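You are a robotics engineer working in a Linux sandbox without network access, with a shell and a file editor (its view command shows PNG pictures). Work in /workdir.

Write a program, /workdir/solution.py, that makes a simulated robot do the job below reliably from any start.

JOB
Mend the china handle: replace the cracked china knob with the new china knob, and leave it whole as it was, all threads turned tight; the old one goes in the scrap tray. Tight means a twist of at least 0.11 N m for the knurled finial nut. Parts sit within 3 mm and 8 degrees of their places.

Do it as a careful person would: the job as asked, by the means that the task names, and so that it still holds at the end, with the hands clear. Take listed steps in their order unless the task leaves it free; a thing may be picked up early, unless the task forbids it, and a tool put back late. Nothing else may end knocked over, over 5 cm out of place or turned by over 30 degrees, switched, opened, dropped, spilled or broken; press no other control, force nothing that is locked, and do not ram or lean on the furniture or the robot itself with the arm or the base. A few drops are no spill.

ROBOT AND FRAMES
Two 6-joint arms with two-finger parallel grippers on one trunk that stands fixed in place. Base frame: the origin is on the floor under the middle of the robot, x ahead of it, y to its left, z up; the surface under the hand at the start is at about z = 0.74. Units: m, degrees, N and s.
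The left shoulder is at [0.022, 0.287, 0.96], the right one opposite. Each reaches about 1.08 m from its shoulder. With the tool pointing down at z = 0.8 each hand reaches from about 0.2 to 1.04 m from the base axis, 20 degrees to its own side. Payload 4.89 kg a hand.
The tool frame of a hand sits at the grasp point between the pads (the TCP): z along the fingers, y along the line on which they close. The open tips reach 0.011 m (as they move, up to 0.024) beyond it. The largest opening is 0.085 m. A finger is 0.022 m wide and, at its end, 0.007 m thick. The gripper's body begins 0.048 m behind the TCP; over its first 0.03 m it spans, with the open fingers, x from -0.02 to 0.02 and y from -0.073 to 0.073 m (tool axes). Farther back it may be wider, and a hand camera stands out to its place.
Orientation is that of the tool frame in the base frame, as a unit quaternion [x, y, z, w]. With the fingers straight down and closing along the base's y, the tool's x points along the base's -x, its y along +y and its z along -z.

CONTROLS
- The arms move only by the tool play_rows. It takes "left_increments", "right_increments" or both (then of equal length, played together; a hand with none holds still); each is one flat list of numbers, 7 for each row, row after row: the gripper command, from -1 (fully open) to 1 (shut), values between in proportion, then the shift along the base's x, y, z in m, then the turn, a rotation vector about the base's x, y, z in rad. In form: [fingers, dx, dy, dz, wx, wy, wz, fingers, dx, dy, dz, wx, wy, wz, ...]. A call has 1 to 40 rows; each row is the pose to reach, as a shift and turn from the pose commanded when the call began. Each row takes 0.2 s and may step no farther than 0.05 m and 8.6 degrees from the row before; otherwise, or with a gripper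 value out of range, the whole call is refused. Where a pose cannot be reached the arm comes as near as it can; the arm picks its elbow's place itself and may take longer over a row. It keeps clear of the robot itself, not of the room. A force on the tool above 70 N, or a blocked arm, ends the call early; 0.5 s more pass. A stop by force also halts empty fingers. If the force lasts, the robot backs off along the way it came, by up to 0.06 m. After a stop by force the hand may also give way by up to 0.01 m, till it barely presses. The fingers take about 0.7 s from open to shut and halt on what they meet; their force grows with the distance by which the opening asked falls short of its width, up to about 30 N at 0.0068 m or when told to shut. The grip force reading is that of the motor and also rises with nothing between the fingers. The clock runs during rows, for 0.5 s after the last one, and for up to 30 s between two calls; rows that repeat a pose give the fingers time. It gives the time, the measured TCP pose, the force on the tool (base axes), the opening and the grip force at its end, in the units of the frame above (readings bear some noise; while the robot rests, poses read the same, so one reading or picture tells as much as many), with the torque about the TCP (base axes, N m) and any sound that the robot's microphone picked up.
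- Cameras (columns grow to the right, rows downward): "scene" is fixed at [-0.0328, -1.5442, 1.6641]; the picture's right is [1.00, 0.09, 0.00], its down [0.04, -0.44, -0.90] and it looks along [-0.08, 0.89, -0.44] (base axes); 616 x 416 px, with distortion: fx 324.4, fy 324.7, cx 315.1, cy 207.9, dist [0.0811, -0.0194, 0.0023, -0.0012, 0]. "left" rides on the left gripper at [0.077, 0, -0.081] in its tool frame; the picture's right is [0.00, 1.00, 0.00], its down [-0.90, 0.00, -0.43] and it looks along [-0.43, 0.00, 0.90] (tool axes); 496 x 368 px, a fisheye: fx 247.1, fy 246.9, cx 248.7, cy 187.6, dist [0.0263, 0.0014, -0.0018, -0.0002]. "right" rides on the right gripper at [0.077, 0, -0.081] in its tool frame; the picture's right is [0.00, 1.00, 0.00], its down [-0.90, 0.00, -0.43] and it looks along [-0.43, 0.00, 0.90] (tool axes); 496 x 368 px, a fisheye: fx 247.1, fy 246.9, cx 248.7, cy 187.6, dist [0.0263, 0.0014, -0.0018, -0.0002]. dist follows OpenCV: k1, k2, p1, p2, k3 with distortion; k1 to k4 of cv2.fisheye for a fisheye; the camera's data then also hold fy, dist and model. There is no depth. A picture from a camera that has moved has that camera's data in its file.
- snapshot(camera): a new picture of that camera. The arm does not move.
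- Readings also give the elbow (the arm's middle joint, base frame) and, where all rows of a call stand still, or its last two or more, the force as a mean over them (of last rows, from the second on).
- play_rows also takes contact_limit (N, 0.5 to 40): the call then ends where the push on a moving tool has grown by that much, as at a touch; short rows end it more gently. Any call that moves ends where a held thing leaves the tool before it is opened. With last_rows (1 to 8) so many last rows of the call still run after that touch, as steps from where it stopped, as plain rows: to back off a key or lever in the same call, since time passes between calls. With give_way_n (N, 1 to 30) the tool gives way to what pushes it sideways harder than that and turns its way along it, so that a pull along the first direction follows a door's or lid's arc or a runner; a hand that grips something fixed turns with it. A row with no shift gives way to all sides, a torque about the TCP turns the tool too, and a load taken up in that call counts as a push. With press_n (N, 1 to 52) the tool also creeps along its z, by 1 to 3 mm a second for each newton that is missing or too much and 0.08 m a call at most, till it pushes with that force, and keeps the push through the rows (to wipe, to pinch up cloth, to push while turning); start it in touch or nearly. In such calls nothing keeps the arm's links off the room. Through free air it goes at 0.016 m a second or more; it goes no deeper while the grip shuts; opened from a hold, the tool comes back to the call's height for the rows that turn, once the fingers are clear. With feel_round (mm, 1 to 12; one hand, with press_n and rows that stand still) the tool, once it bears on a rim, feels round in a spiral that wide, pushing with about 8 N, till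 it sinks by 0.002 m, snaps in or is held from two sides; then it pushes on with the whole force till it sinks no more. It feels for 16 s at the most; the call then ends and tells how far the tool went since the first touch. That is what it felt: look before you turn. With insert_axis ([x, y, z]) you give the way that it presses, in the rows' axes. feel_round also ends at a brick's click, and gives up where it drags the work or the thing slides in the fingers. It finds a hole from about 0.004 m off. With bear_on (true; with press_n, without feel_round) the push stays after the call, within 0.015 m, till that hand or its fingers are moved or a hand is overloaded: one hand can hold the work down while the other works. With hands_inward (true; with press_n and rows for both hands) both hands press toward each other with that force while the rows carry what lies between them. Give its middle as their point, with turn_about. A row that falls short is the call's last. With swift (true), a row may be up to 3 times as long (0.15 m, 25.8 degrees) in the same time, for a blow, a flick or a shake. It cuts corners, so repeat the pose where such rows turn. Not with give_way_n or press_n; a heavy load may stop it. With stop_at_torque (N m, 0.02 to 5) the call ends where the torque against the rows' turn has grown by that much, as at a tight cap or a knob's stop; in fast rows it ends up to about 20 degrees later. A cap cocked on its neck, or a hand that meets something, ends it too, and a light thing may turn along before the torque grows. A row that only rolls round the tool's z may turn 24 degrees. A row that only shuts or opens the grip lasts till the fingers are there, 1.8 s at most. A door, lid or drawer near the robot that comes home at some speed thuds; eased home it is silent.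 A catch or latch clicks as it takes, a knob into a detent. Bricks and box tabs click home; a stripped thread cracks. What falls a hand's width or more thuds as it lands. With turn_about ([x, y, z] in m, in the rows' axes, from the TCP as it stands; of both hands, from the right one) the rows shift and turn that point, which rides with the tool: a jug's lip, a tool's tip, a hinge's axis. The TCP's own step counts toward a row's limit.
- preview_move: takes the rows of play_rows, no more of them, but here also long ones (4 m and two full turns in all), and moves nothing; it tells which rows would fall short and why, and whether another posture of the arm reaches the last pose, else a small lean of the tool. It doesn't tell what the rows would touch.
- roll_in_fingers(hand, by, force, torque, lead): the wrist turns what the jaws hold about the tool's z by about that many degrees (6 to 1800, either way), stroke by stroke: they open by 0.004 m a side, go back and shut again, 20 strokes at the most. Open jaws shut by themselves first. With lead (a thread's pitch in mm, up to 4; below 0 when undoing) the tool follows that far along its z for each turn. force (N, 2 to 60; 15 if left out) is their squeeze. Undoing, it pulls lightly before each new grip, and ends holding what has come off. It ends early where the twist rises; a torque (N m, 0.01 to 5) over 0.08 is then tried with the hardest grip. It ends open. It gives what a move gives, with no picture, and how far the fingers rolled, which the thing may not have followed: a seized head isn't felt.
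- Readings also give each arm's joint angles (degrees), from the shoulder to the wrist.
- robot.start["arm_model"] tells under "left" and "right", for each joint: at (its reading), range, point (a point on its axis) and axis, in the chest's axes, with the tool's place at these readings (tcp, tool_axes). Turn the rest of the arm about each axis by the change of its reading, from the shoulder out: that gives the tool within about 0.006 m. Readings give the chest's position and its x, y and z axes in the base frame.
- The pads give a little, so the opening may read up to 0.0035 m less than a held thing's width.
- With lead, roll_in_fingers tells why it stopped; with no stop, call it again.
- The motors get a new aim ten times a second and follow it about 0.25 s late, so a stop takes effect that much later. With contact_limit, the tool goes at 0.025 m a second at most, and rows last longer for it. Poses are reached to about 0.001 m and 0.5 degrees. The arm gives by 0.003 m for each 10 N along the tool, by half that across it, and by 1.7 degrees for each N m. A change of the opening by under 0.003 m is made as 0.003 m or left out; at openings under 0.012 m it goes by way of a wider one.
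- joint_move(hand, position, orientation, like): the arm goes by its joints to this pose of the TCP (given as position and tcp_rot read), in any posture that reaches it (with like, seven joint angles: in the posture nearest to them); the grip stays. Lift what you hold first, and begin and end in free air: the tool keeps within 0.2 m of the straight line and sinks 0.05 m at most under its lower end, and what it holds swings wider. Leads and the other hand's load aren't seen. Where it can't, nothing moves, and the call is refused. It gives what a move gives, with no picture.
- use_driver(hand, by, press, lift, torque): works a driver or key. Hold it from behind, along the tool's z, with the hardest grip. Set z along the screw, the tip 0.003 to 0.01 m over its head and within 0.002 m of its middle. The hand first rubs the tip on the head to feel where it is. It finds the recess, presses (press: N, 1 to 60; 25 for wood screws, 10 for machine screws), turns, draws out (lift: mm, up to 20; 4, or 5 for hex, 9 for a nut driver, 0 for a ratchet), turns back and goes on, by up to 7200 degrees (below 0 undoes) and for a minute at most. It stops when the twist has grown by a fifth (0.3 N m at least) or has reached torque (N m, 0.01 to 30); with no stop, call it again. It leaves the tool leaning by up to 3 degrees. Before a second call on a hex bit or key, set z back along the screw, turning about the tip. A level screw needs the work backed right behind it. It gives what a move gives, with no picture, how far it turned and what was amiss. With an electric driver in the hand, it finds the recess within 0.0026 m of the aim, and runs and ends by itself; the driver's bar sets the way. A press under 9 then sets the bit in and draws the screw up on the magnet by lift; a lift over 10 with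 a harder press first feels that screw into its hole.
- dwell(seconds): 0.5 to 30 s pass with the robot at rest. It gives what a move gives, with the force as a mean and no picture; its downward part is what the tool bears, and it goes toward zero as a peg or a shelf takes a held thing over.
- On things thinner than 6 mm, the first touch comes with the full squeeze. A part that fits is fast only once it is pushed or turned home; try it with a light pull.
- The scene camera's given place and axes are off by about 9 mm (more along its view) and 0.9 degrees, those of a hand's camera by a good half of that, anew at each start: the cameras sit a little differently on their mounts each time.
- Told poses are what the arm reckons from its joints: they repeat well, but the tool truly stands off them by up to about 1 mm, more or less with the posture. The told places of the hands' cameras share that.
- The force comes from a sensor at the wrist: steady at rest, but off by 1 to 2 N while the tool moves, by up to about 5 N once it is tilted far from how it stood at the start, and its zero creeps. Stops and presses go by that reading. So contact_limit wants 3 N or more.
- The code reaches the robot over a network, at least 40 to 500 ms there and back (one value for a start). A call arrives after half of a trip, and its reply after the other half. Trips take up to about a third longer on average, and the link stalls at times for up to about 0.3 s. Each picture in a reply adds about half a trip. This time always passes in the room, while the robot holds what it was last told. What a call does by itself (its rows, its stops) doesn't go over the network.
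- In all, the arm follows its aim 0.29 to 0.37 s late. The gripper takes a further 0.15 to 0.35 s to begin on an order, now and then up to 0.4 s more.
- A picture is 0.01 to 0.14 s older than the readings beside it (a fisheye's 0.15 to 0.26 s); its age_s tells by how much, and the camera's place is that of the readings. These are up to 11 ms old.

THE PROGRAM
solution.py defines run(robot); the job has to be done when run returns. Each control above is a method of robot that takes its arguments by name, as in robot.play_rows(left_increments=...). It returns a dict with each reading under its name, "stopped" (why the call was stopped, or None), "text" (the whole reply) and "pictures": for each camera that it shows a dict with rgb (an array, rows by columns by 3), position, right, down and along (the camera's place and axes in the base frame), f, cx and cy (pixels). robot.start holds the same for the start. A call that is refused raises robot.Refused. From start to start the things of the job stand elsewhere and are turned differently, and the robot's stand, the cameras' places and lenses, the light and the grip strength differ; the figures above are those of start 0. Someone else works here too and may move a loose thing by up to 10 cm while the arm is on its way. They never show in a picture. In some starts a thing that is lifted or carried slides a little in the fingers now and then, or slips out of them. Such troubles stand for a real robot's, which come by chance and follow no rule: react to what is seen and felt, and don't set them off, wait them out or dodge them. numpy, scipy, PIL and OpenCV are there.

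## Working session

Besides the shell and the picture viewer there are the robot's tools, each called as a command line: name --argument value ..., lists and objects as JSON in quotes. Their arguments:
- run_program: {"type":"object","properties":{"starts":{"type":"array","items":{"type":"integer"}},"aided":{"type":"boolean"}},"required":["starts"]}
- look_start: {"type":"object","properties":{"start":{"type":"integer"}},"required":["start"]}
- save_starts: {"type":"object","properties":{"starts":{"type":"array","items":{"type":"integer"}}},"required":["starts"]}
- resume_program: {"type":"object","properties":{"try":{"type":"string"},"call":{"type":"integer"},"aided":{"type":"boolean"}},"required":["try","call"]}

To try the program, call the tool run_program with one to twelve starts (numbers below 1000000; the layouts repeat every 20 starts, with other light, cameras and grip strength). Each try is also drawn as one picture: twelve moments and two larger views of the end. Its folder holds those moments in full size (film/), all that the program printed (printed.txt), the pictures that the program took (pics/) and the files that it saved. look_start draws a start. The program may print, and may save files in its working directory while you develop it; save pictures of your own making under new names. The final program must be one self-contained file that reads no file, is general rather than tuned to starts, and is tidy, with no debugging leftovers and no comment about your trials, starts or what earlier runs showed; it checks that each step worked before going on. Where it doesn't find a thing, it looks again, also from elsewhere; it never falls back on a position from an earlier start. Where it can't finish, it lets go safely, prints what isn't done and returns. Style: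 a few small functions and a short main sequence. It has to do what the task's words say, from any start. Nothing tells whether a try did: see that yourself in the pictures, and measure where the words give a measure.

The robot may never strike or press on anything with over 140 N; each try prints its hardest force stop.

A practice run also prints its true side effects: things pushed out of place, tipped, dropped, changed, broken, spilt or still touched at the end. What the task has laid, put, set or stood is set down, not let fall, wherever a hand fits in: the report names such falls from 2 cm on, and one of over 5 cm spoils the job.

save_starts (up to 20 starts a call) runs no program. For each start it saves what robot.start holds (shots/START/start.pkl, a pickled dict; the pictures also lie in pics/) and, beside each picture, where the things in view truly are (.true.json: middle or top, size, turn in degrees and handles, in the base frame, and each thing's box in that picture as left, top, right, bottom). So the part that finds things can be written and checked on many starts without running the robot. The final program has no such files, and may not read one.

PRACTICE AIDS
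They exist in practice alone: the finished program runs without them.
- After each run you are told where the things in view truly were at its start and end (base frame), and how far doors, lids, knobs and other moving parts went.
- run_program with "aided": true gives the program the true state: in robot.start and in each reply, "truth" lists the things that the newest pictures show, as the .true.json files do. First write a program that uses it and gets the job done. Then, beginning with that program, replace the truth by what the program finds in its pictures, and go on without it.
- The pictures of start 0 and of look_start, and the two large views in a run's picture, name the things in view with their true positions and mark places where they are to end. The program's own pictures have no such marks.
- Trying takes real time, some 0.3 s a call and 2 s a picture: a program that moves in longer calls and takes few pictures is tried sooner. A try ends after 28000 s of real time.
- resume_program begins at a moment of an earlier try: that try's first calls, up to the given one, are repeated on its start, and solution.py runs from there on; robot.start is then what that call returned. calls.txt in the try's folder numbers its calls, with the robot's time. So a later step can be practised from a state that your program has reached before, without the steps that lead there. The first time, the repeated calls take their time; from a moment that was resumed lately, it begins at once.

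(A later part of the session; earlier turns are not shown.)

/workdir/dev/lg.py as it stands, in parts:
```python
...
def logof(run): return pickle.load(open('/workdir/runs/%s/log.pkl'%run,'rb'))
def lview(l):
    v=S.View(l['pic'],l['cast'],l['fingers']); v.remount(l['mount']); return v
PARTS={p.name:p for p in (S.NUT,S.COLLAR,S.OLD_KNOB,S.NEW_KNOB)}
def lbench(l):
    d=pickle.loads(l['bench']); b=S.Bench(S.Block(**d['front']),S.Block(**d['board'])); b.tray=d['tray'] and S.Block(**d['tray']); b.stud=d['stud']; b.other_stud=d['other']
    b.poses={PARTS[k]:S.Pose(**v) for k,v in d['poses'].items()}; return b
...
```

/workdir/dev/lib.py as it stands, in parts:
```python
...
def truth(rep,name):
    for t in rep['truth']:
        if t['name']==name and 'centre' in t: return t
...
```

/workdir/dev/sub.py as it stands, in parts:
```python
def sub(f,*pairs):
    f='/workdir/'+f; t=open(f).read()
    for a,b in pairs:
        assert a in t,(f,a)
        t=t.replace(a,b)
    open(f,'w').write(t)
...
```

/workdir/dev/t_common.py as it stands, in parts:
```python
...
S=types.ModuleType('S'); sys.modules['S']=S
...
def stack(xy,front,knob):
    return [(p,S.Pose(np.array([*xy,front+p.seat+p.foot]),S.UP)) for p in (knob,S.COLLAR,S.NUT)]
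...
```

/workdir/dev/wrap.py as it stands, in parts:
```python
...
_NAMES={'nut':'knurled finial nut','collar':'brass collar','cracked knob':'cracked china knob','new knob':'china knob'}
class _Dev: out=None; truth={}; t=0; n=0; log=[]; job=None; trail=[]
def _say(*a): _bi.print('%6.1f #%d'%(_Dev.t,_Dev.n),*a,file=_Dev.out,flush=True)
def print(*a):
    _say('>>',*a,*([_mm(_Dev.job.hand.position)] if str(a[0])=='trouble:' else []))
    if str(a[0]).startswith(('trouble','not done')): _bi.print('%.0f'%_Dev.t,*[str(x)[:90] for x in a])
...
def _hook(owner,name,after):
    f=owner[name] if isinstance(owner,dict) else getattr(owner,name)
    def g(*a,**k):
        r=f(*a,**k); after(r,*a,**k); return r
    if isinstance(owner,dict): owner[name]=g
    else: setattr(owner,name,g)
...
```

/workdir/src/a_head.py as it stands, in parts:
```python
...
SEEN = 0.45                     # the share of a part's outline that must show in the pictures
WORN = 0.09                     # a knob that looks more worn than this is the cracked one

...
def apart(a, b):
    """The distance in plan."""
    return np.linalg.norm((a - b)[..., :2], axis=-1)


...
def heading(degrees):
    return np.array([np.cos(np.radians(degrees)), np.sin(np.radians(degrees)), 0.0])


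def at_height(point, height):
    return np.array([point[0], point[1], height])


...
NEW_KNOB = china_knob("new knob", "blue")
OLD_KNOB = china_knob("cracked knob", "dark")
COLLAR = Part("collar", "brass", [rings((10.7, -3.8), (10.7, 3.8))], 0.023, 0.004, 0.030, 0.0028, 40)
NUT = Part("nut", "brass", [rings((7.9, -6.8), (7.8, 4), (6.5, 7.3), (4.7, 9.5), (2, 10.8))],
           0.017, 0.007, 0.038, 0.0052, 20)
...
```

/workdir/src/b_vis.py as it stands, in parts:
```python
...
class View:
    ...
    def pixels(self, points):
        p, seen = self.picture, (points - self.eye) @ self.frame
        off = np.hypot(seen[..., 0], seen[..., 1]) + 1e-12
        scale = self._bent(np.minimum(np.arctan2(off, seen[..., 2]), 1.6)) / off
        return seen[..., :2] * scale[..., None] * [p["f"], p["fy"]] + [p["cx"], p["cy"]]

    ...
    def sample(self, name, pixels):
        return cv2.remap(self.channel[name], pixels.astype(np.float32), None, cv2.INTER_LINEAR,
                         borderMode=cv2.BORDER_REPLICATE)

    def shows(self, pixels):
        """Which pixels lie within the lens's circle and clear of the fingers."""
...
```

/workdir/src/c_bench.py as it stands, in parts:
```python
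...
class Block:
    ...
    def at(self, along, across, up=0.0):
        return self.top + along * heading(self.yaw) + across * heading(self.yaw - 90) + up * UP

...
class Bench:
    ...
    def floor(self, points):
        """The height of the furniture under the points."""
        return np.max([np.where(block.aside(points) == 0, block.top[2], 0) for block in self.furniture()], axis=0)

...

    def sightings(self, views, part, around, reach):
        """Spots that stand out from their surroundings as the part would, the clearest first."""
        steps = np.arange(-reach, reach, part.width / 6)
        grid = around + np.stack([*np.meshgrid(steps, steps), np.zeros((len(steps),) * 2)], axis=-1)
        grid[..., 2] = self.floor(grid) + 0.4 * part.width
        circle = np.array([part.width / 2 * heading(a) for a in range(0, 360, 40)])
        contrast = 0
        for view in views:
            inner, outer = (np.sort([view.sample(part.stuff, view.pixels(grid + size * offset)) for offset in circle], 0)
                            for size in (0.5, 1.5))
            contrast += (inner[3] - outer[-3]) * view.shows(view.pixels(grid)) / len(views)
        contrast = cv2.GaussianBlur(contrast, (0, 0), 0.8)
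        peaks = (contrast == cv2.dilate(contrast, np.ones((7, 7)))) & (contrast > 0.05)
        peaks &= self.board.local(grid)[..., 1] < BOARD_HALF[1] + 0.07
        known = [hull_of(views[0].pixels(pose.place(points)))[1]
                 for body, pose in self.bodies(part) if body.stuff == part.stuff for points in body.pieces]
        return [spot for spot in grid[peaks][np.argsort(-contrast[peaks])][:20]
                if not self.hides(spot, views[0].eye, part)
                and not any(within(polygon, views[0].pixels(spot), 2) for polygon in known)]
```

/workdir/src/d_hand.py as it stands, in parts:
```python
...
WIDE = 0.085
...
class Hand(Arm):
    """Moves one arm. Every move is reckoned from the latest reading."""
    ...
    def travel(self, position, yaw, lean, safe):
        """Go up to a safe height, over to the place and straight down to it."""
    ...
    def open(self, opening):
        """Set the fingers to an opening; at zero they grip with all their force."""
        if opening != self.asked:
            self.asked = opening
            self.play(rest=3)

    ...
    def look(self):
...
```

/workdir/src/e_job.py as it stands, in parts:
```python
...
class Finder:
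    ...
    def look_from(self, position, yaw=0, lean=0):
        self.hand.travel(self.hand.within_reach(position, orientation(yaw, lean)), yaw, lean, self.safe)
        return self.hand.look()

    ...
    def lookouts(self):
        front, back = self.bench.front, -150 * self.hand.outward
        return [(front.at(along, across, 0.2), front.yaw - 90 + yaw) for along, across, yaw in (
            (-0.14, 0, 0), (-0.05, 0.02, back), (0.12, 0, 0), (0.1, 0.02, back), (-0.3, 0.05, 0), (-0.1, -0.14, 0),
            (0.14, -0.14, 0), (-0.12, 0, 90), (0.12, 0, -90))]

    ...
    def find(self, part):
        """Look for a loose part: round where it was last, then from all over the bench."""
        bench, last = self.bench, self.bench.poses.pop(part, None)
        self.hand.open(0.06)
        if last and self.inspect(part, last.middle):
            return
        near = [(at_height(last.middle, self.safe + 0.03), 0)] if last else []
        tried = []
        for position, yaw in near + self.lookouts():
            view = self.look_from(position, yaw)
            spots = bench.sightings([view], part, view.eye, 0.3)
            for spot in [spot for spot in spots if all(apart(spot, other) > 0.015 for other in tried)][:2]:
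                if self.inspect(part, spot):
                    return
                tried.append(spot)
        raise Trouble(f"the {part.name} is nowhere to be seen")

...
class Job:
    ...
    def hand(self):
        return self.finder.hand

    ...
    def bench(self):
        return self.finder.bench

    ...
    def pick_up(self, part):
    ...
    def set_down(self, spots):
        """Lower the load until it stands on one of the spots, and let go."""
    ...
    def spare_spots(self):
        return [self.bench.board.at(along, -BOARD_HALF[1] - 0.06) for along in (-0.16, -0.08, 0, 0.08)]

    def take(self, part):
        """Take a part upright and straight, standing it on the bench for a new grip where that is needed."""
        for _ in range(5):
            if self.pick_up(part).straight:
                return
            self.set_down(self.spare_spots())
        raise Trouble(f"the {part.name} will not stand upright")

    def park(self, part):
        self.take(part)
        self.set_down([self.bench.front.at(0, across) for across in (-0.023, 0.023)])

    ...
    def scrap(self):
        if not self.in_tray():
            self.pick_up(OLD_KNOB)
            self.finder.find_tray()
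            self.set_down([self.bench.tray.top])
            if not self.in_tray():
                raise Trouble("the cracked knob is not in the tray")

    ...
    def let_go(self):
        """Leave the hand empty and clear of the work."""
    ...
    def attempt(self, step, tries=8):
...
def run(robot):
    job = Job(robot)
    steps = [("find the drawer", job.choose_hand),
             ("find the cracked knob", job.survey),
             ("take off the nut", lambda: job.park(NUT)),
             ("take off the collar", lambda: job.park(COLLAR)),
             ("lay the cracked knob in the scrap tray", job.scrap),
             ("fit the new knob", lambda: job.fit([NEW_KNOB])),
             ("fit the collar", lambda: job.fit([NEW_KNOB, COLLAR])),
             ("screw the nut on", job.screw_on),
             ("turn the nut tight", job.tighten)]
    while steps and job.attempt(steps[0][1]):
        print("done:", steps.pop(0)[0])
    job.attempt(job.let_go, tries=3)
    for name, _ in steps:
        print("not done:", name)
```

```bash
cd /workdir && cat dev/wrap.py dev/build.sh dev/sub.py dev/lg.py; ls dev runs
```

```text
# ---- development wrapper (not part of the final program)
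import pickle as _pk, traceback as _tb, functools as _ft, builtins as _bi
_NAMES={'nut':'knurled finial nut','collar':'brass collar','cracked knob':'cracked china knob','new knob':'china knob'}
class _Dev: out=None; truth={}; t=0; n=0; log=[]; job=None; trail=[]
def _say(*a): _bi.print('%6.1f #%d'%(_Dev.t,_Dev.n),*a,file=_Dev.out,flush=True)
def print(*a):
    _say('>>',*a,*([_mm(_Dev.job.hand.position)] if str(a[0])=='trouble:' else []))
    if str(a[0]).startswith(('trouble','not done')): _bi.print('%.0f'%_Dev.t,*[str(x)[:90] for x in a])
class _Proxy:
    def __init__(s,r): s._r=r; s.start=r.start; s.Refused=r.Refused
    def __getattr__(s,k):
        f=getattr(s._r,k)
        def g(**kw):
            r=f(**kw); _Dev.n+=1; _Dev.t=r.get('time_s',_Dev.t)
            for t in r.get('truth',[]):
                if 'centre' in t: _Dev.truth[t['name']]=t
            if k=='preview_move' and 'short' in r['text']: _say(r['text'][:200])
            if k=='roll_in_fingers': _say('roll',kw['by'],r.get('fingers rolled'),r['stopped'],r[kw['hand']+'_position'],r[kw['hand']+'_opening'])
            return r
        return g
def _mm(v): return np.round(np.array(v)*1000,1).tolist()
def _err(part,pose):
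    t=_Dev.truth.get(_NAMES.get(part.name))
    s='%s at %s tilt %.0f head %.0f score %.2f'%(part.name,_mm(pose.middle),tilt_of(pose.axis),np.degrees(np.arctan2(pose.axis[1],pose.axis[0])),pose.score)
    if t:
        c=pose.place(np.array([0,0,{'nut':.002,'collar':0}.get(part.name,-.004)])); s+=' ERR %s true tilt %s'%(_mm(c-t['centre']),t['tilt'])
    return s
def _hook(owner,name,after):
    f=owner[name] if isinstance(owner,dict) else getattr(owner,name)
    def g(*a,**k):
        r=f(*a,**k); after(r,*a,**k); return r
    if isinstance(owner,dict): owner[name]=g
    else: setattr(owner,name,g)
_views={}
def _looked(v,h):
    _Dev.log.append(dict(pic=v.picture,fingers=v.fingers,cast=h.cast,mount=h.mount,truth=dict(_Dev.truth),t=_Dev.t,n=_Dev.n,bench=_pk.dumps(_state()))); v.index=len(_Dev.log)-1
def _state():
    b=_Dev.job.bench if _Dev.job else None
    if b is None: return None
    return dict(front=vars(b.front),board=vars(b.board),tray=b.tray and vars(b.tray),stud=b.stud,other=b.other_stud,poses={p.name:vars(q) for p,q in b.poses.items()})
_hook(Hand,'look',_looked)
_hook(Job,'__init__',lambda r,j,rb:setattr(_Dev,'job',j))
_depth=[0]
_bp=best_pose
def best_pose(views,part,*a):
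    _depth[0]+=1; r=_bp(views,part,*a); _depth[0]-=1; _say('best',[v.index for v in views],_err(part,r)); return r
_hook(globals(),'fit_pose',lambda r,views,part,g,*a,**k: _depth[0] or _say('fit',[v.index for v in views],_err(part,r),'moved',_mm(r.middle-g.middle)))
_hook(Finder,'fit_handles',lambda r,f,*a:_say('handles %.2f'%r,_mm(f.bench.stud),_mm(f.bench.other_stud),'mount',_mm(f.hand.mount),'drawer',_Dev.truth.get('painted drawer',{}).get('centre')))
_hook(Finder,'check_stud',lambda r,f,*a:_say('check_stud',r,_mm(f.bench.stud),'drawer',_Dev.truth.get('painted drawer',{}).get('centre')))
_hook(Finder,'find_tray',lambda r,f:_say('tray',_mm(f.bench.tray.top),_Dev.truth.get('scrap tray',{}).get('centre')))
_hook(Finder,'is_cracked',lambda r,f,v,p:_say('wear %.2f of %.2f'%(np.mean([wear(w,p) for w in v]),WORN)))
_hook(Job,'choose',lambda g,*a:_say('choose',_mm(g.position),'yaw',g.yaw,'lean',g.lean,'open %.3f cost %.2f'%(g.opening,g.cost)))
_hook(Hand,'feel',lambda r,h,z,**k:(r or k.get('step')!=.005) and _say('feel to %.1f'%(z*1000),r,_mm(h.position),'open',h.reading('opening'),h.reading('gripper_force'),'F',h.reading('ft_force').tolist()))
_mv=Hand.move
def _move(h,p,R=None):
    p0=h.position; t0=_Dev.t
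    try: _mv(h,p,R)
    finally:
        if np.linalg.norm(p-h.position)>0.002: _say('short',_mm(p0),'->',_mm(p),'err',_mm(h.position-p),'dt %.1f'%(_Dev.t-t0),h.reading('joint angles').tolist(),h.reading('ft_force').tolist(),h.reply['text'][-150:] if 'short' in h.reply['text'] else '')
Hand.move=_move
_run=run
def run(robot):
    _Dev.out=open('out.txt','w')
    try: (globals().get('scenario') or _run)(_Proxy(robot))
    except Exception: _say(_tb.format_exc()); _bi.print(_tb.format_exc()[-300:])
    _pk.dump(_Dev.log,open('log.pkl','wb'))
#!/bin/bash
cd /workdir; cat src/*.py "$@" > solution.py; python -c "import ast;ast.parse(open('solution.py').read())"; wc -l solution.py
def sub(f,*pairs):
    f='/workdir/'+f; t=open(f).read()
    for a,b in pairs:
        assert a in t,(f,a)
        t=t.replace(a,b)
    open(f,'w').write(t)
def cut(f,start,end,new):
    f='/workdir/'+f; t=open(f).read(); a=t.index(start); b=t.index(end,a+1) if end else len(t)
    open(f,'w').write(t[:a]+new+t[b:])
from t_common import *
def logof(run): return pickle.load(open('/workdir/runs/%s/log.pkl'%run,'rb'))
def lview(l):
    v=S.View(l['pic'],l['cast'],l['fingers']); v.remount(l['mount']); return v
PARTS={p.name:p for p in (S.NUT,S.COLLAR,S.OLD_KNOB,S.NEW_KNOB)}
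def lbench(l):
    d=pickle.loads(l['bench']); b=S.Bench(S.Block(**d['front']),S.Block(**d['board'])); b.tray=d['tray'] and S.Block(**d['tray']); b.stud=d['stud']; b.other_stud=d['other']
    b.poses={PARTS[k]:S.Pose(**v) for k,v in d['poses'].items()}; return b
if __name__=='__main__':
    L=logof(sys.argv[1]); idx=[int(a) for a in sys.argv[2:]]
    sheet([L[i]['pic']['rgb'] for i in idx],min(3,len(idx)))
dev:
aid1.py
build.sh
cam.py
col1.py
ex1.py
ex10.py
ex2.py
ex3.py
ex4.py
ex5.py
ex6.py
ex7.py
ex8.py
ex9.py
inh.py
lg.py
lib.py
m.png
m2.png
m_left0.png
m_left1.png
m_right0.png
m_right1.png
m_scene0.png
m_scene1.png
mont.py
sc_a.py
sc_prev.py
sub.py
summ.py
t_cal.py
t_common.py
t_find.py
t_prof.py
t_wear.py
v1.py
v2.py
v3.py
v4.py
wrap.py

runs:
002_start0
003_start0
004_start0
005_start0
006_start0
007_start0
008_start1
008_start19
009_start0
010_start0
011_start0
012_start0
012_start1
012_start2
012_start3
012_start4
012_start5
012_start6
012_start7
012_start8
012_start9
013_start1
014_start4
015_start10
015_start2
015_start3
015_start5
015_start6
015_start7
015_start8
015_start9
016_start11
016_start12
016_start13
016_start14
016_start15
016_start16
016_start17
016_start18
016_start19
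016_start20
017_start0
018_start1
018_start19
018_start2
018_start20
018_start8
018_start9
019_start1
020_start19
021_start1
021_start16
021_start19
021_start7
021_start9
```

```bash
cd /workdir && ls runs/021_start16 && cat runs/021_start16/out.txt | cut -c1-210 | sed -n 1,200p
```

```text
calls.txt
film
film.png
log.pkl
out.txt
pics
printed.txt
solution.py
  12.3 #8 tray [609.9, -115.1, 771.0] [0.611, -0.115, 0.76]
  12.3 #8 >> done: find the drawer
  22.5 #16 handles 0.71 [560.1, 28.5, 854.6] [560.4, 139.0, 854.6] mount [-0.0, -0.8, 1.6, -0.3, -0.4, -2.4] drawer [0.56, 0.085, 0.829]
  45.5 #27 handles 0.72 [560.5, 29.0, 853.9] [560.3, 139.3, 853.9] mount [-0.5, -0.8, 3.4, 0.4, 3.3, -6.4] drawer [0.56, 0.085, 0.829]
  62.4 #33 feel to 866.2 True [560.5, 84.3, 877.7] open 0.0 24.4 F [0.1, -0.3, 0.9]
  64.3 #34 handles 0.72 [560.4, 29.0, 853.4] [560.4, 139.3, 853.4] mount [-0.4, -1.6, 3.9, -2.6, 2.9, -5.6] drawer [0.56, 0.085, 0.829]
  67.8 #36 tray [610.5, -113.9, 770.4] [0.611, -0.115, 0.76]
  67.8 #36 >> done: find the cracked knob
  69.7 #38 choose [560.4, 29.0, 918.6] yaw 0 lean 0 open 0.031 cost 1.09
  74.6 #41 fit [13] nut at [560.1, 29.2, 898.4] tilt 0 head 114 score 1.00 ERR [0.1, -0.8, -0.6] true tilt 0 moved [-0.3, 0.1, -0.0]
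  80.7 #43 feel to 918.6 False [560.7, 29.0, 919.0] open 0.0307 0.0 F [-0.1, 0.2, 0.1]
 150.3 #45 roll -900 -900.0 None [0.56, 0.0296, 0.9216] 0.026
 213.3 #46 roll -900 -720.0 None [0.5597, 0.0296, 0.9235] 0.026
 273.6 #47 roll -900 -720.0 it has come off its thread and is still held [0.5596, 0.0293, 0.9309] 0.0168
 276.3 #48 feel to 950.9 False [559.6, 29.3, 950.9] open 0.0168 33.2 F [-0.7, -0.8, -0.7]
 277.8 #50 right hand would fall short: row 3, 4, 5 (row 3: joint 6 at its end (1 is at the shoulder); short by 0.001 m and 59.0 degrees; another posture of the arm reaches the last pose)
 277.8 #51 choose [537.2, 84.0, 880.4] yaw 90 lean 0 open 0.029 cost 0.48
 294.7 #56 feel to 868.4 True [537.2, 83.9, 881.9] open 0.0168 32.9 F [-0.2, -0.6, 1.1]
 298.9 #58 >> done: take off the nut
 300.4 #60 choose [560.4, 29.0, 910.3] yaw 0 lean 0 open 0.037 cost 1.59
 309.6 #65 fit [14] collar at [559.7, 28.7, 887.4] tilt 0 head -138 score 0.96 ERR [-0.3, -0.3, -0.6] true tilt 0 moved [-0.8, -0.4, -0.0]
 315.8 #67 feel to 910.3 False [560.2, 28.4, 910.6] open 0.0367 0.0 F [-0.2, -0.6, 0.5]
 321.4 #69 feel to 938.6 False [560.0, 27.9, 938.6] open 0.0228 32.6 F [-0.4, -0.7, -0.5]
 322.8 #71 choose [583.2, 84.1, 880.1] yaw 90 lean 0 open 0.035 cost 1.02
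 340.1 #76 feel to 868.1 True [583.5, 84.2, 880.9] open 0.0228 32.4 F [-0.3, -0.2, 0.3]
 344.1 #78 >> done: take off the collar
 345.6 #80 choose [560.4, 29.0, 890.5] yaw -45 lean 0 open 0.053 cost 0.17
 358.9 #86 fit [15] cracked knob at [560.8, 28.6, 873.9] tilt 0 head 53 score 0.66 ERR [0.8, -1.4, -0.1] true tilt 0 moved [0.4, -0.4, -0.0]
 365.2 #88 feel to 890.5 False [561.1, 29.1, 890.5] open 0.0528 0.1 F [-0.6, -0.5, 0.3]
 372.4 #90 feel to 945.5 False [561.0, 28.7, 945.3] open 0.0384 32.5 F [-0.5, -0.7, -0.8]
 376.4 #93 tray [611.6, -115.1, 770.4] [0.611, -0.115, 0.76]
 376.4 #94 choose [611.6, -115.1, 786.5] yaw -60 lean 0 open 0.051 cost 0.62
 397.1 #99 feel to 774.5 True [612.1, -115.3, 786.5] open 0.0379 32.8 F [0.0, -0.9, 0.5]
 404.4 #103 tray [611.9, -115.7, 770.4] [0.611, -0.115, 0.76]
 432.9 #113 best [18, 19] cracked knob at [612.1, -114.9, 770.1] tilt 1 head -133 score 0.83 ERR [0.2, -0.8, 0.1] true tilt 0
 432.9 #113 wear 0.33 of 0.09
 432.9 #113 >> done: lay the cracked knob in the scrap tray
 462.8 #123 best [20, 21] new knob at [477.5, -113.9, 766.4] tilt 0 head -154 score 0.80 ERR [0.5, -0.9, 0.4] true tilt 0
 462.8 #123 wear 0.01 of 0.09
 462.8 #124 choose [477.5, -113.9, 782.5] yaw 15 lean 0 open 0.053 cost 0.04
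 479.6 #130 fit [22] new knob at [477.8, -113.6, 766.0] tilt 0 head -161 score 0.81 ERR [0.8, -0.6, -0.0] true tilt 0 moved [0.2, 0.3, 0.0]
 485.7 #132 feel to 782.5 False [478.0, -113.7, 782.7] open 0.0532 0.0 F [-0.4, -0.9, 0.2]
 490.2 #134 feel to 794.8 False [477.7, -113.9, 794.5] open 0.0379 32.0 F [0.1, -1.1, -0.6]
 492.6 #135 >> trouble: stopped in row 7 (right hand): the held thing left the tool; the commanded pose is now the measured one [477.6, -113.9, 963.3]
 678.7 #219 best [38, 39] new knob at [747.3, -17.8, 757.0] tilt 81 head 180 score 0.25 ERR [477.3, -21.9, 1.4] true tilt 50
 837.2 #293 best [54, 55] new knob at [270.8, 4.0, 757.1] tilt 50 head 164 score 0.76 ERR [-0.3, -0.9, -0.4] true tilt 50
 837.2 #293 wear 0.02 of 0.09
 837.2 #294 choose [266.7, 5.1, 773.7] yaw -15 lean -15 open 0.053 cost 0.29
 854.2 #300 fit [56] new knob at [270.7, 4.0, 757.8] tilt 50 head 164 score 0.88 ERR [-0.3, -0.9, 0.2] true tilt 50 moved [-0.1, 0.0, -0.0]
 860.5 #302 feel to 773.7 False [266.7, 5.4, 773.2] open 0.0536 0.0 F [-0.6, -0.3, 0.8]
 865.0 #304 feel to 785.3 False [266.5, 5.3, 785.5] open 0.0391 32.6 F [-0.2, -0.7, 0.0]
 867.4 #306 choose [414.3, -108.3, 770.7] yaw 0 lean 35 open 0.051 cost 0.03
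 887.8 #311 feel to 758.7 True [414.4, -108.0, 771.3] open 0.0391 32.4 F [0.7, -1.0, 0.1]
 953.0 #335 best [60, 61] new knob at [331.9, -84.9, 757.6] tilt 0 head -138 score 0.79 ERR [0.9, -0.9, 0.6] true tilt 0
 953.0 #335 wear -0.00 of 0.09
 953.0 #336 choose [331.9, -84.9, 773.5] yaw 0 lean 0 open 0.053 cost 0.00
 969.1 #342 fit [62] new knob at [332.1, -84.8, 756.9] tilt 0 head 177 score 0.77 ERR [1.1, -0.8, -0.1] true tilt 0 moved [0.2, 0.1, -0.0]
 975.5 #344 feel to 773.5 False [331.8, -84.4, 773.6] open 0.0532 0.0 F [0.2, -0.9, 0.7]
 979.8 #346 feel to 785.7 False [331.7, -84.3, 785.6] open 0.0389 32.5 F [0.3, -0.6, -1.0]
 992.1 #351 feel to 928.5 True [560.8, 33.4, 933.4] open 0.0389 32.9 F [0.1, -0.4, 1.0]
 998.0 #354 feel to 928.4 False [559.7, 28.8, 929.1] open 0.0389 32.6 F [0.4, -0.7, -0.3]
1002.8 #355 feel to 894.4 False [560.0, 28.9, 893.4] open 0.0389 32.8 F [0.3, -0.8, 0.1]
1005.1 #356 feel to 886.4 True [560.0, 28.8, 890.6] open 0.0389 32.7 F [0.0, -0.6, 0.7]
1035.5 #373 fit [63, 64, 65] new knob at [559.9, 28.0, 874.9] tilt 0 head 161 score 0.69 ERR [0.9, -1.0, 0.9] true tilt 0 moved [-0.1, -0.4, 1.0]
1035.5 #373 check_stud True [560.0, 28.4, 853.4] drawer [0.56, 0.084, 0.829]
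1035.5 #373 >> done: fit the new knob
1037.4 #375 choose [583.5, 84.2, 878.9] yaw -90 lean 0 open 0.037 cost 3.02
1045.8 #380 fit [66] collar at [583.8, 82.2, 857.4] tilt 0 head 35 score 0.78 ERR [0.8, -1.8, -0.6] true tilt 0 moved [0.3, -2.0, 0.0]
1052.1 #382 feel to 878.9 False [583.7, 82.1, 878.8] open 0.0367 0.1 F [0.2, -0.4, 0.0]
1056.7 #384 feel to 891.0 False [583.7, 82.0, 891.1] open 0.0228 32.9 F [0.3, -0.5, -0.6]
1069.4 #389 feel to 919.9 True [559.9, 33.2, 925.2] open 0.0228 33.0 F [0.2, -0.5, 0.9]
1074.8 #392 feel to 920.2 True [560.9, 28.5, 923.3] open 0.0228 33.1 F [1.6, 0.2, -0.7]
1077.3 #393 feel to 913.2 False [561.2, 28.8, 914.0] open 0.0228 32.5 F [0.2, -0.3, -0.1]
1079.7 #394 feel to 905.2 True [560.9, 28.7, 909.0] open 0.0228 32.7 F [-0.1, -0.4, 0.4]
1110.8 #411 fit [67, 68, 69] collar at [559.6, 28.6, 887.2] tilt 0 head -41 score 0.83 ERR [0.6, -0.4, -0.8] true tilt 0 moved [-0.1, 0.0, -0.2]
1110.8 #411 check_stud True [559.7, 28.5, 853.4] drawer [0.56, 0.084, 0.829]
1110.8 #411 >> done: fit the collar
1112.7 #413 choose [537.1, 83.9, 879.8] yaw 90 lean 0 open 0.031 cost 1.33
1127.0 #419 fit [70] nut at [537.6, 83.1, 860.4] tilt 0 head -76 score 0.93 ERR [0.6, -0.9, -0.6] true tilt 0 moved [0.5, -0.8, -0.0]
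1133.3 #421 feel to 879.8 False [537.7, 83.7, 879.7] open 0.0307 0.0 F [0.4, -0.4, 0.2]
1137.8 #423 feel to 891.6 False [537.8, 83.7, 891.6] open 0.0168 33.1 F [0.2, -0.6, -0.6]
1150.8 #428 feel to 920.8 True [559.4, 32.2, 925.4] open 0.0168 33.0 F [0.5, -0.6, 0.9]
1156.0 #431 feel to 920.4 True [560.2, 29.2, 923.6] open 0.0168 32.9 F [0.4, -0.4, 0.8]
1208.5 #432 roll 720 720.0 None [0.56, 0.0292, 0.9212] 0.0256
1208.5 #433 choose [559.7, 28.5, 922.6] yaw 0 lean 0 open 0.031 cost 0.84
1214.0 #437 fit [71] nut at [559.9, 28.6, 902.4] tilt 0 head -56 score 0.97 ERR [-0.1, -1.4, -0.6] true tilt 0 moved [0.2, 0.1, -0.0]
1220.2 #439 feel to 922.6 False [560.3, 27.9, 922.9] open 0.0316 0.1 F [0.5, -0.4, -0.3]
1284.2 #440 roll 900 900.0 None [0.5605, 0.029, 0.9209] 0.0252
1333.3 #441 roll 900 526.0 the twist at the wrist rose to the torque asked for [0.5596, 0.0287, 0.9199] 0.0256
1360.4 #457 fit [72, 73, 74] nut at [559.9, 28.7, 898.0] tilt 0 head 123 score 0.92 ERR [0.9, -1.3, -1.0] true tilt 0 moved [-0.0, 0.2, -0.5]
1360.4 #457 check_stud True [559.9, 28.5, 853.4] drawer [0.56, 0.085, 0.829]
1360.4 #457 >> done: screw the nut on
1362.4 #459 choose [559.9, 28.5, 918.6] yaw 0 lean 0 open 0.031 cost 1.09
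1369.0 #462 fit [75] nut at [559.6, 28.9, 898.4] tilt 0 head -29 score 0.97 ERR [0.6, -1.1, -0.6] true tilt 0 moved [-0.3, 0.4, -0.0]
1375.4 #464 feel to 918.6 False [558.8, 28.7, 918.6] open 0.0307 0.1 F [0.4, -0.3, 0.0]
1384.0 #471 Traceback (most recent call last):
  File "solution.py", line 1166, in run
    try: (globals().get('scenario') or _run)(_Proxy(robot))
         ~~~~~~~~~~~~~~~~~~~~~~~~~~~~~~~~~~~^^^^^^^^^^^^^^^
  File "solution.py", line 1096, in run
    while steps and job.attempt(steps[0][1]):
                    ~~~~~~~~~~~^^^^^^^^^^^^^
  File "solution.py", line 1078, in attempt
    step()
    ~~~~^^
  File "solution.py", line 1052, in tighten
    print(np.round(twists, 3))
    ~~~~~^^^^^^^^^^^^^^^^^^^^^
  File "solution.py", line 1109, in print
    _say('>>',*a,*([_mm(_Dev.job.hand.position)] if a[0]=='trouble:' else []))
                                                    ^^^^^^^^^^^^^^^^
ValueError: The truth value of an array with more than one element is ambiguous. Use a.any() or a.all()
```

```bash
cd /workdir/dev && python -c "
from lg import *
L=logof('021_start16')
for k,v in L[-1]['truth'].items(): print(k,v)
"; tail -12 ../runs/021_start16/calls.txt | cut -c1-250; grep -h "roll 900" ../runs/021_*/out.txt | grep torque
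```

```text
china knob {'name': 'china knob', 'centre': [0.56, 0.029, 0.87], 'size': [0.039, 0.037, 0.027], 'yaw': 87.0, 'tilt': 0, 'foot_top_z': [0.857, 0.884]}
brass collar {'name': 'brass collar', 'centre': [0.56, 0.029, 0.888], 'size': [0.023, 0.022, 0.008], 'yaw': 90.0, 'tilt': 0, 'foot_top_z': [0.884, 0.892]}
knurled finial nut {'name': 'knurled finial nut', 'centre': [0.559, 0.03, 0.901], 'size': [0.017, 0.016, 0.018], 'yaw': -113.0, 'tilt': 0, 'foot_top_z': [0.892, 0.91]}
cracked china knob {'name': 'cracked china knob', 'centre': [0.612, -0.114, 0.766], 'size': [0.039, 0.037, 0.027], 'yaw': -103.0, 'tilt': 0, 'foot_top_z': [0.753, 0.78]}
painted drawer {'name': 'painted drawer', 'centre': [0.56, 0.085, 0.829], 'size': [0.232, 0.09, 0.16], 'yaw': -90.0, 'tilt': 0, 'foot_top_z': [0.749, 0.909]}
drawer work board {'name': 'drawer work board', 'centre': [0.58, 0.05, 0.759], 'size': [0.56, 0.23, 0.039], 'yaw': -90.0, 'tilt': 0, 'foot_top_z': [0.74, 0.779]}
scrap tray {'name': 'scrap tray', 'centre': [0.611, -0.115, 0.76], 'size': [0.1, 0.085, 0.022], 'yaw': -145.0, 'tilt': 0, 'foot_top_z': [0.749, 0.771]}
drawer knob leaflet {'name': 'drawer knob leaflet', 'centre': [0.834, -0.028, 0.873], 'size': [0.42, 0.193, 0.265], 'yaw': -87.0, 'tilt': 0, 'foot_top_z': [0.74, 1.005]}
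460 1365.5 s play_rows
461 1369.0 s play_rows
462 1369.3 s snapshot
463 1370.9 s play_rows
464 1375.4 s play_rows
465 1376.5 s play_rows
466 1377.6 s play_rows
467 1378.7 s play_rows
468 1379.8 s play_rows
469 1381.8 s play_rows
470 1382.9 s play_rows
471 1384.0 s play_rows
 921.1 #259 roll 900 522.0 the twist at the wrist rose to the torque asked for [0.7086, 0.1791, 0.9189] 0.0257
1333.3 #441 roll 900 526.0 the twist at the wrist rose to the torque asked for [0.5596, 0.0287, 0.9199] 0.0256
 946.9 #260 roll 900 532.0 the twist at the wrist rose to the torque asked for [0.6595, 0.0793, 0.9194] 0.0256
 923.9 #229 roll 900 540.0 the twist at the wrist rose to the torque asked for [0.6604, 0.1788, 0.9206] 0.0264
 804.7 #230 roll 900 527.0 the twist at the wrist rose to the torque asked for [0.6108, 0.0785, 0.9189] 0.0256
```

```bash
cd /workdir/dev && cat t_common.py && cat > t_sight.py <<'EOF'
from lg import *
import glob
NAMES={'nut':'knurled finial nut','collar':'brass collar','cracked knob':'cracked china knob','new knob':'china knob'}
def sight(self, views, part, around, reach):
    steps = np.arange(-reach, reach, part.width / 6)
    grid = around + np.stack([*np.meshgrid(steps, steps), np.zeros((len(steps),) * 2)], axis=-1)
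    grid[..., 2] = self.floor(grid) + 0.4 * part.width
    circle = np.array([part.width / 2 * S.heading(a) for a in range(0, 360, 40)])
    contrast = 0
    for view in views:
        inner, outer = (np.sort([view.sample(part.stuff, view.pixels(grid + size * offset)) for offset in circle], 0) for size in (0.5, 1.5))
        contrast += (inner[3] - outer[-3]) * view.shows(view.pixels(grid)) / len(views)
    return grid, cv2.GaussianBlur(contrast, (0, 0), 0.8)
L=logof(sys.argv[1]); part=PARTS[sys.argv[2]]
for i in range(int(sys.argv[3]),int(sys.argv[4])):
    l=L[i]; v=lview(l); b=lbench(l)
    if v.eye[2]<1.04: continue
    sp=b.sightings([v],part,v.eye,0.3); g,c=sight(b,[v],part,v.eye,0.3)
    t=np.array(L[int(sys.argv[4])]['truth'][NAMES[part.name]]['centre'])
    out=[]
    for s in sp[:5]:
        k=np.unravel_index(np.argmin(S.apart(g,s)),c.shape); out.append('%s %.2f%s'%(np.round(s[:2],2),c[k],'*' if S.apart(s,t)<.02 else ''))
    print(i,np.round(v.eye,2),out)
EOF
python t_sight.py 021_start16 'new knob' 23 56; python lg.py 021_start16 25 30 35 40 45 50
```

```text
import sys,pickle,glob,time,types,re
import numpy as np, cv2
from PIL import Image
S=types.ModuleType('S'); sys.modules['S']=S
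exec(compile(''.join(open(f).read() for f in sorted(glob.glob('/workdir/src/*.py'))),'S','exec'),S.__dict__)
from scipy.spatial.transform import Rotation as Rot
np.set_printoptions(precision=1,suppress=True,linewidth=200)
RUNS={int(d.split('start')[1]):d for d in glob.glob('/workdir/runs/01[3456]_start*')}
def load(s):
    log=pickle.load(open(RUNS[s]+'/log.pkl','rb')); return {l['tag']:l for l in log}
def tru(l,name):
    for t in l['truth']:
        if t['name']==name and 'centre' in t: return t
def fingers(l):
    w=float(l['opening']); tip=np.interp(w,[0,.016,.03,.038,.05,.06,.085],[.0243,.0246,.024,.0232,.0213,.0193,.0113]); R=Rot.from_quat(l['q']); out=[]
    for s in(-1,1):
        out.append(R.apply([[x,s*y,z] for x in(-.011,.011) for y in (w/2,w/2+.014) for z in(tip,tip-.04)])+l['p'])
    return out
def view(l,cast,mount=None):
    v=S.View(l['pic'],cast,fingers(l))
    if mount is not None: v.remount(mount)
    return v
def draw(v,bodies,half=40,zoom=4):
    c=v.pixels(bodies[0][1].middle); x0,y0=int(c[0])-half,int(c[1])-half
    im=cv2.warpAffine(v.picture['rgb'],np.float32([[zoom,0,(-x0+.5)*zoom-.5],[0,zoom,(-y0+.5)*zoom-.5]]),(2*half*zoom,2*half*zoom),flags=cv2.INTER_CUBIC)
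    for i,pts,px,n,ch in S.edges(v,bodies):
        for p in px:
            q=(p-[x0,y0]+.5)*zoom-.5; cv2.circle(im,(int(q[0]*16),int(q[1]*16)),14,{'china':(255,0,0),'brass':(255,0,255),'blue':(0,255,0),'dark':(0,255,255)}[ch],-1,cv2.LINE_AA,4)
    return im
def sheet(ims,cols,f='/workdir/dev/m.png'):
    ims=list(ims); ims+=[ims[0]*0]*(-len(ims)%cols)
    Image.fromarray(np.vstack([np.hstack(ims[i:i+cols]) for i in range(0,len(ims),cols)])).save(f)
def stack(xy,front,knob):
    return [(p,S.Pose(np.array([*xy,front+p.seat+p.foot]),S.UP)) for p in (knob,S.COLLAR,S.NUT)]
def calib(L,tags=('c0','c1','c2','c3','c4','c5','c6'),zs=0.0003):
    cast=S.colour_cast(L['survey']['pic']); n=np.array(tru(L['c1'],'knurled finial nut')['centre'][:2])
    vs=[view(L[t],cast) for t in tags]
    def model(x): return stack(n+x[:2],0.854+x[4],S.OLD_KNOB)+stack(n+[0,.11]+x[2:4],0.854+x[4],S.NEW_KNOB), x[5:]
    x,sc=S.align(vs,model,np.array([.01]*4+[zs]+[.005]*3+[.01]*3),(14,12,8,6,4,3,2,2))
    return cast,x,sc,vs,model
25 [ 0.4 -0.1  1.1] ['[ 0.7 -0.2] 0.11', '[0.6 0. ] 0.07', '[ 0.5 -0. ] 0.06', '[0.5 0. ] 0.06', '[0.5 0.1] 0.06']
30 [ 0.5 -0.1  1.1] ['[ 0.8 -0.2] 0.14', '[0.5 0.2] 0.13', '[0.6 0.1] 0.11', '[ 0.7 -0.1] 0.07', '[0.5 0.1] 0.06']
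35 [ 0.7 -0.   1.1] ['[0.6 0.1] 0.13', '[ 0.7 -0. ] 0.10', '[0.6 0.2] 0.06']
40 [0.5 0.2 1.1] ['[0.5 0.2] 0.17', '[0.5 0.1] 0.11', '[0.6 0.1] 0.10', '[0.7 0.1] 0.07', '[0.6 0.2] 0.07']
45 [0.7 0.1 1.1] ['[0.6 0.2] 0.11', '[0.6 0.1] 0.10']
48 [ 0.5 -0.2  1.1] ['[0.6 0. ] 0.20', '[ 0.8 -0.2] 0.11', '[ 0.8 -0. ] 0.09', '[0.5 0. ] 0.09', '[0.8 0. ] 0.06']
53 [ 0.3 -0.   1.1] ['[0.3 0. ] 0.29*', '[0.5 0.1] 0.15', '[0.5 0.2] 0.13', '[0.5 0.1] 0.11']
```

View /workdir/dev/m.png

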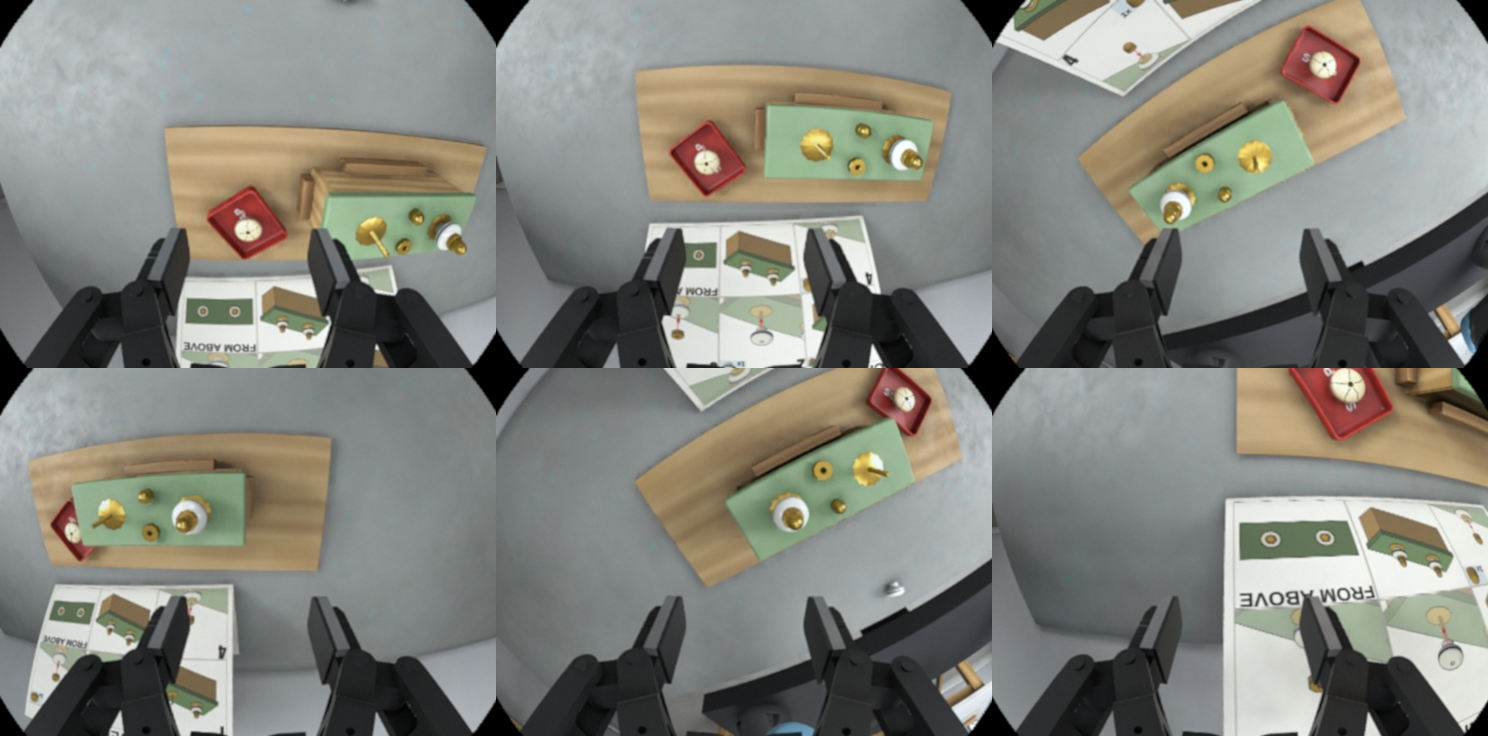

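```bash
cd /workdir/dev && python - <<'EOF'
from sub import *
sub('src/c_bench.py',
 ('def sightings(self, views, part, around, reach):','def sightings(self, views, part, around, reach, least=FAINT):'),
 ('& (contrast > 0.05)','& (contrast > least)'))
sub('src/a_head.py',
 ('WORN = 0.09 ','PLAIN, FAINT = 0.2, 0.05        # how strongly a spot must stand out to be worth a closer look\nWORN = 0.09 '))
sub('src/e_job.py',
 ('''        for position, yaw in near + self.lookouts():
            view = self.look_from(position, yaw)
            spots = bench.sightings([view], part, view.eye, 0.3)
''','''        for least, (position, yaw) in product((PLAIN, FAINT), near + self.lookouts()):
            view = self.look_from(position, yaw)
            spots = bench.sightings([view], part, view.eye, 0.35, least)
'''),
 ('''             ("turn the nut tight", job.tighten)]''','''             ("turn the nut tight", job.tighten),
             ("see that the cracked knob still lies in the tray", job.scrap)]'''),
 ('        print(np.round(twists, 3))\n',''))
sub('dev/wrap.py',("_mv=Hand.move","_hook(Hand,'twist',lambda r,h,*a:_say('twist',a,r))\n_mv=Hand.move"))
EOF
cat sc_a.py; cat > sc_drop.py <<'EOF'


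def scenario(robot):
    import random
    job=Job(robot)
    for f in (job.choose_hand,job.survey,lambda:job.park(NUT),lambda:job.park(COLLAR),job.scrap):
        if not job.attempt(f): return
    rnd=random.Random(int(abs(robot.start['left_position'][0])*1e4)+int(job.bench.stud[0]*1e5))
    parts=[NUT,COLLAR,NEW_KNOB,OLD_KNOB]; rnd.shuffle(parts)
    def home(part):
        if part is OLD_KNOB: job.scrap()
        elif part is NEW_KNOB: job.take(part); job.set_down(job.spare_spots())
        else: job.park(part)
    for part in parts:
        if not job.attempt(lambda:job.pick_up(part)): _bi.print('FAILED pick',part.name); break
        b=job.bench; h=job.hand
        ends=[b.stud,b.front.at(0,rnd.choice([-.023,.023]))] if part.stuff=='brass' else [b.stud,b.tray.top if part is OLD_KNOB else h.position]
        s=rnd.random(); p=at_height(ends[0]*s+ends[1]*(1-s)+[rnd.gauss(0,.012),rnd.gauss(0,.012),0],job.finder.safe)
        try:
            h.travel(p,0,rnd.choice([0,5,10,20]),job.finder.safe)
            h.open(min(part.width+.02,WIDE)); h.open(0)
        except Trouble as e: _bi.print('real',e)
        t0=_Dev.t
        job.let_go()
        r=job.hand.look(); t=_Dev.truth.get(_NAMES[part.name])
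        ok=job.attempt(lambda:home(part))
        _bi.print(part.name,'from',np.round(p[:2],2),'OK' if ok else 'FAILED','%.0f s'%(_Dev.t-t0))
        _say('=====',part.name,ok)
        if not ok: break
    job.attempt(job.let_go)
EOF
./build.sh dev/wrap.py
```

```text
def scenario(robot):
    job=Job(robot); park_left_hand(robot); h=job.hand; h.open(0.022)
    def st(tag): _say(tag,_mm(h.position),h.reading('joint angles').tolist(),h.reading('ft_force').tolist(),h.reply['text'].count('short'))
    for rep in range(2):
      for yaw in (-90,90):
        try:
            h.travel(np.array([.659,.079,.964]),0,0,.964); st('a')
            h.travel(np.array([.636,.135,.964]),yaw,0,.964); st('b'); h.play(); st('b2')
            h.move(np.array([.636,.135,.904]),orientation(yaw)); st('c'); h.play(); st('c2')
        except Trouble as t:
            st('T'); _say(h.reply['text'][:900] if rep==0 else ''); h.play(); st('T2'); h.play(); st('T3')
1170 solution.py
```

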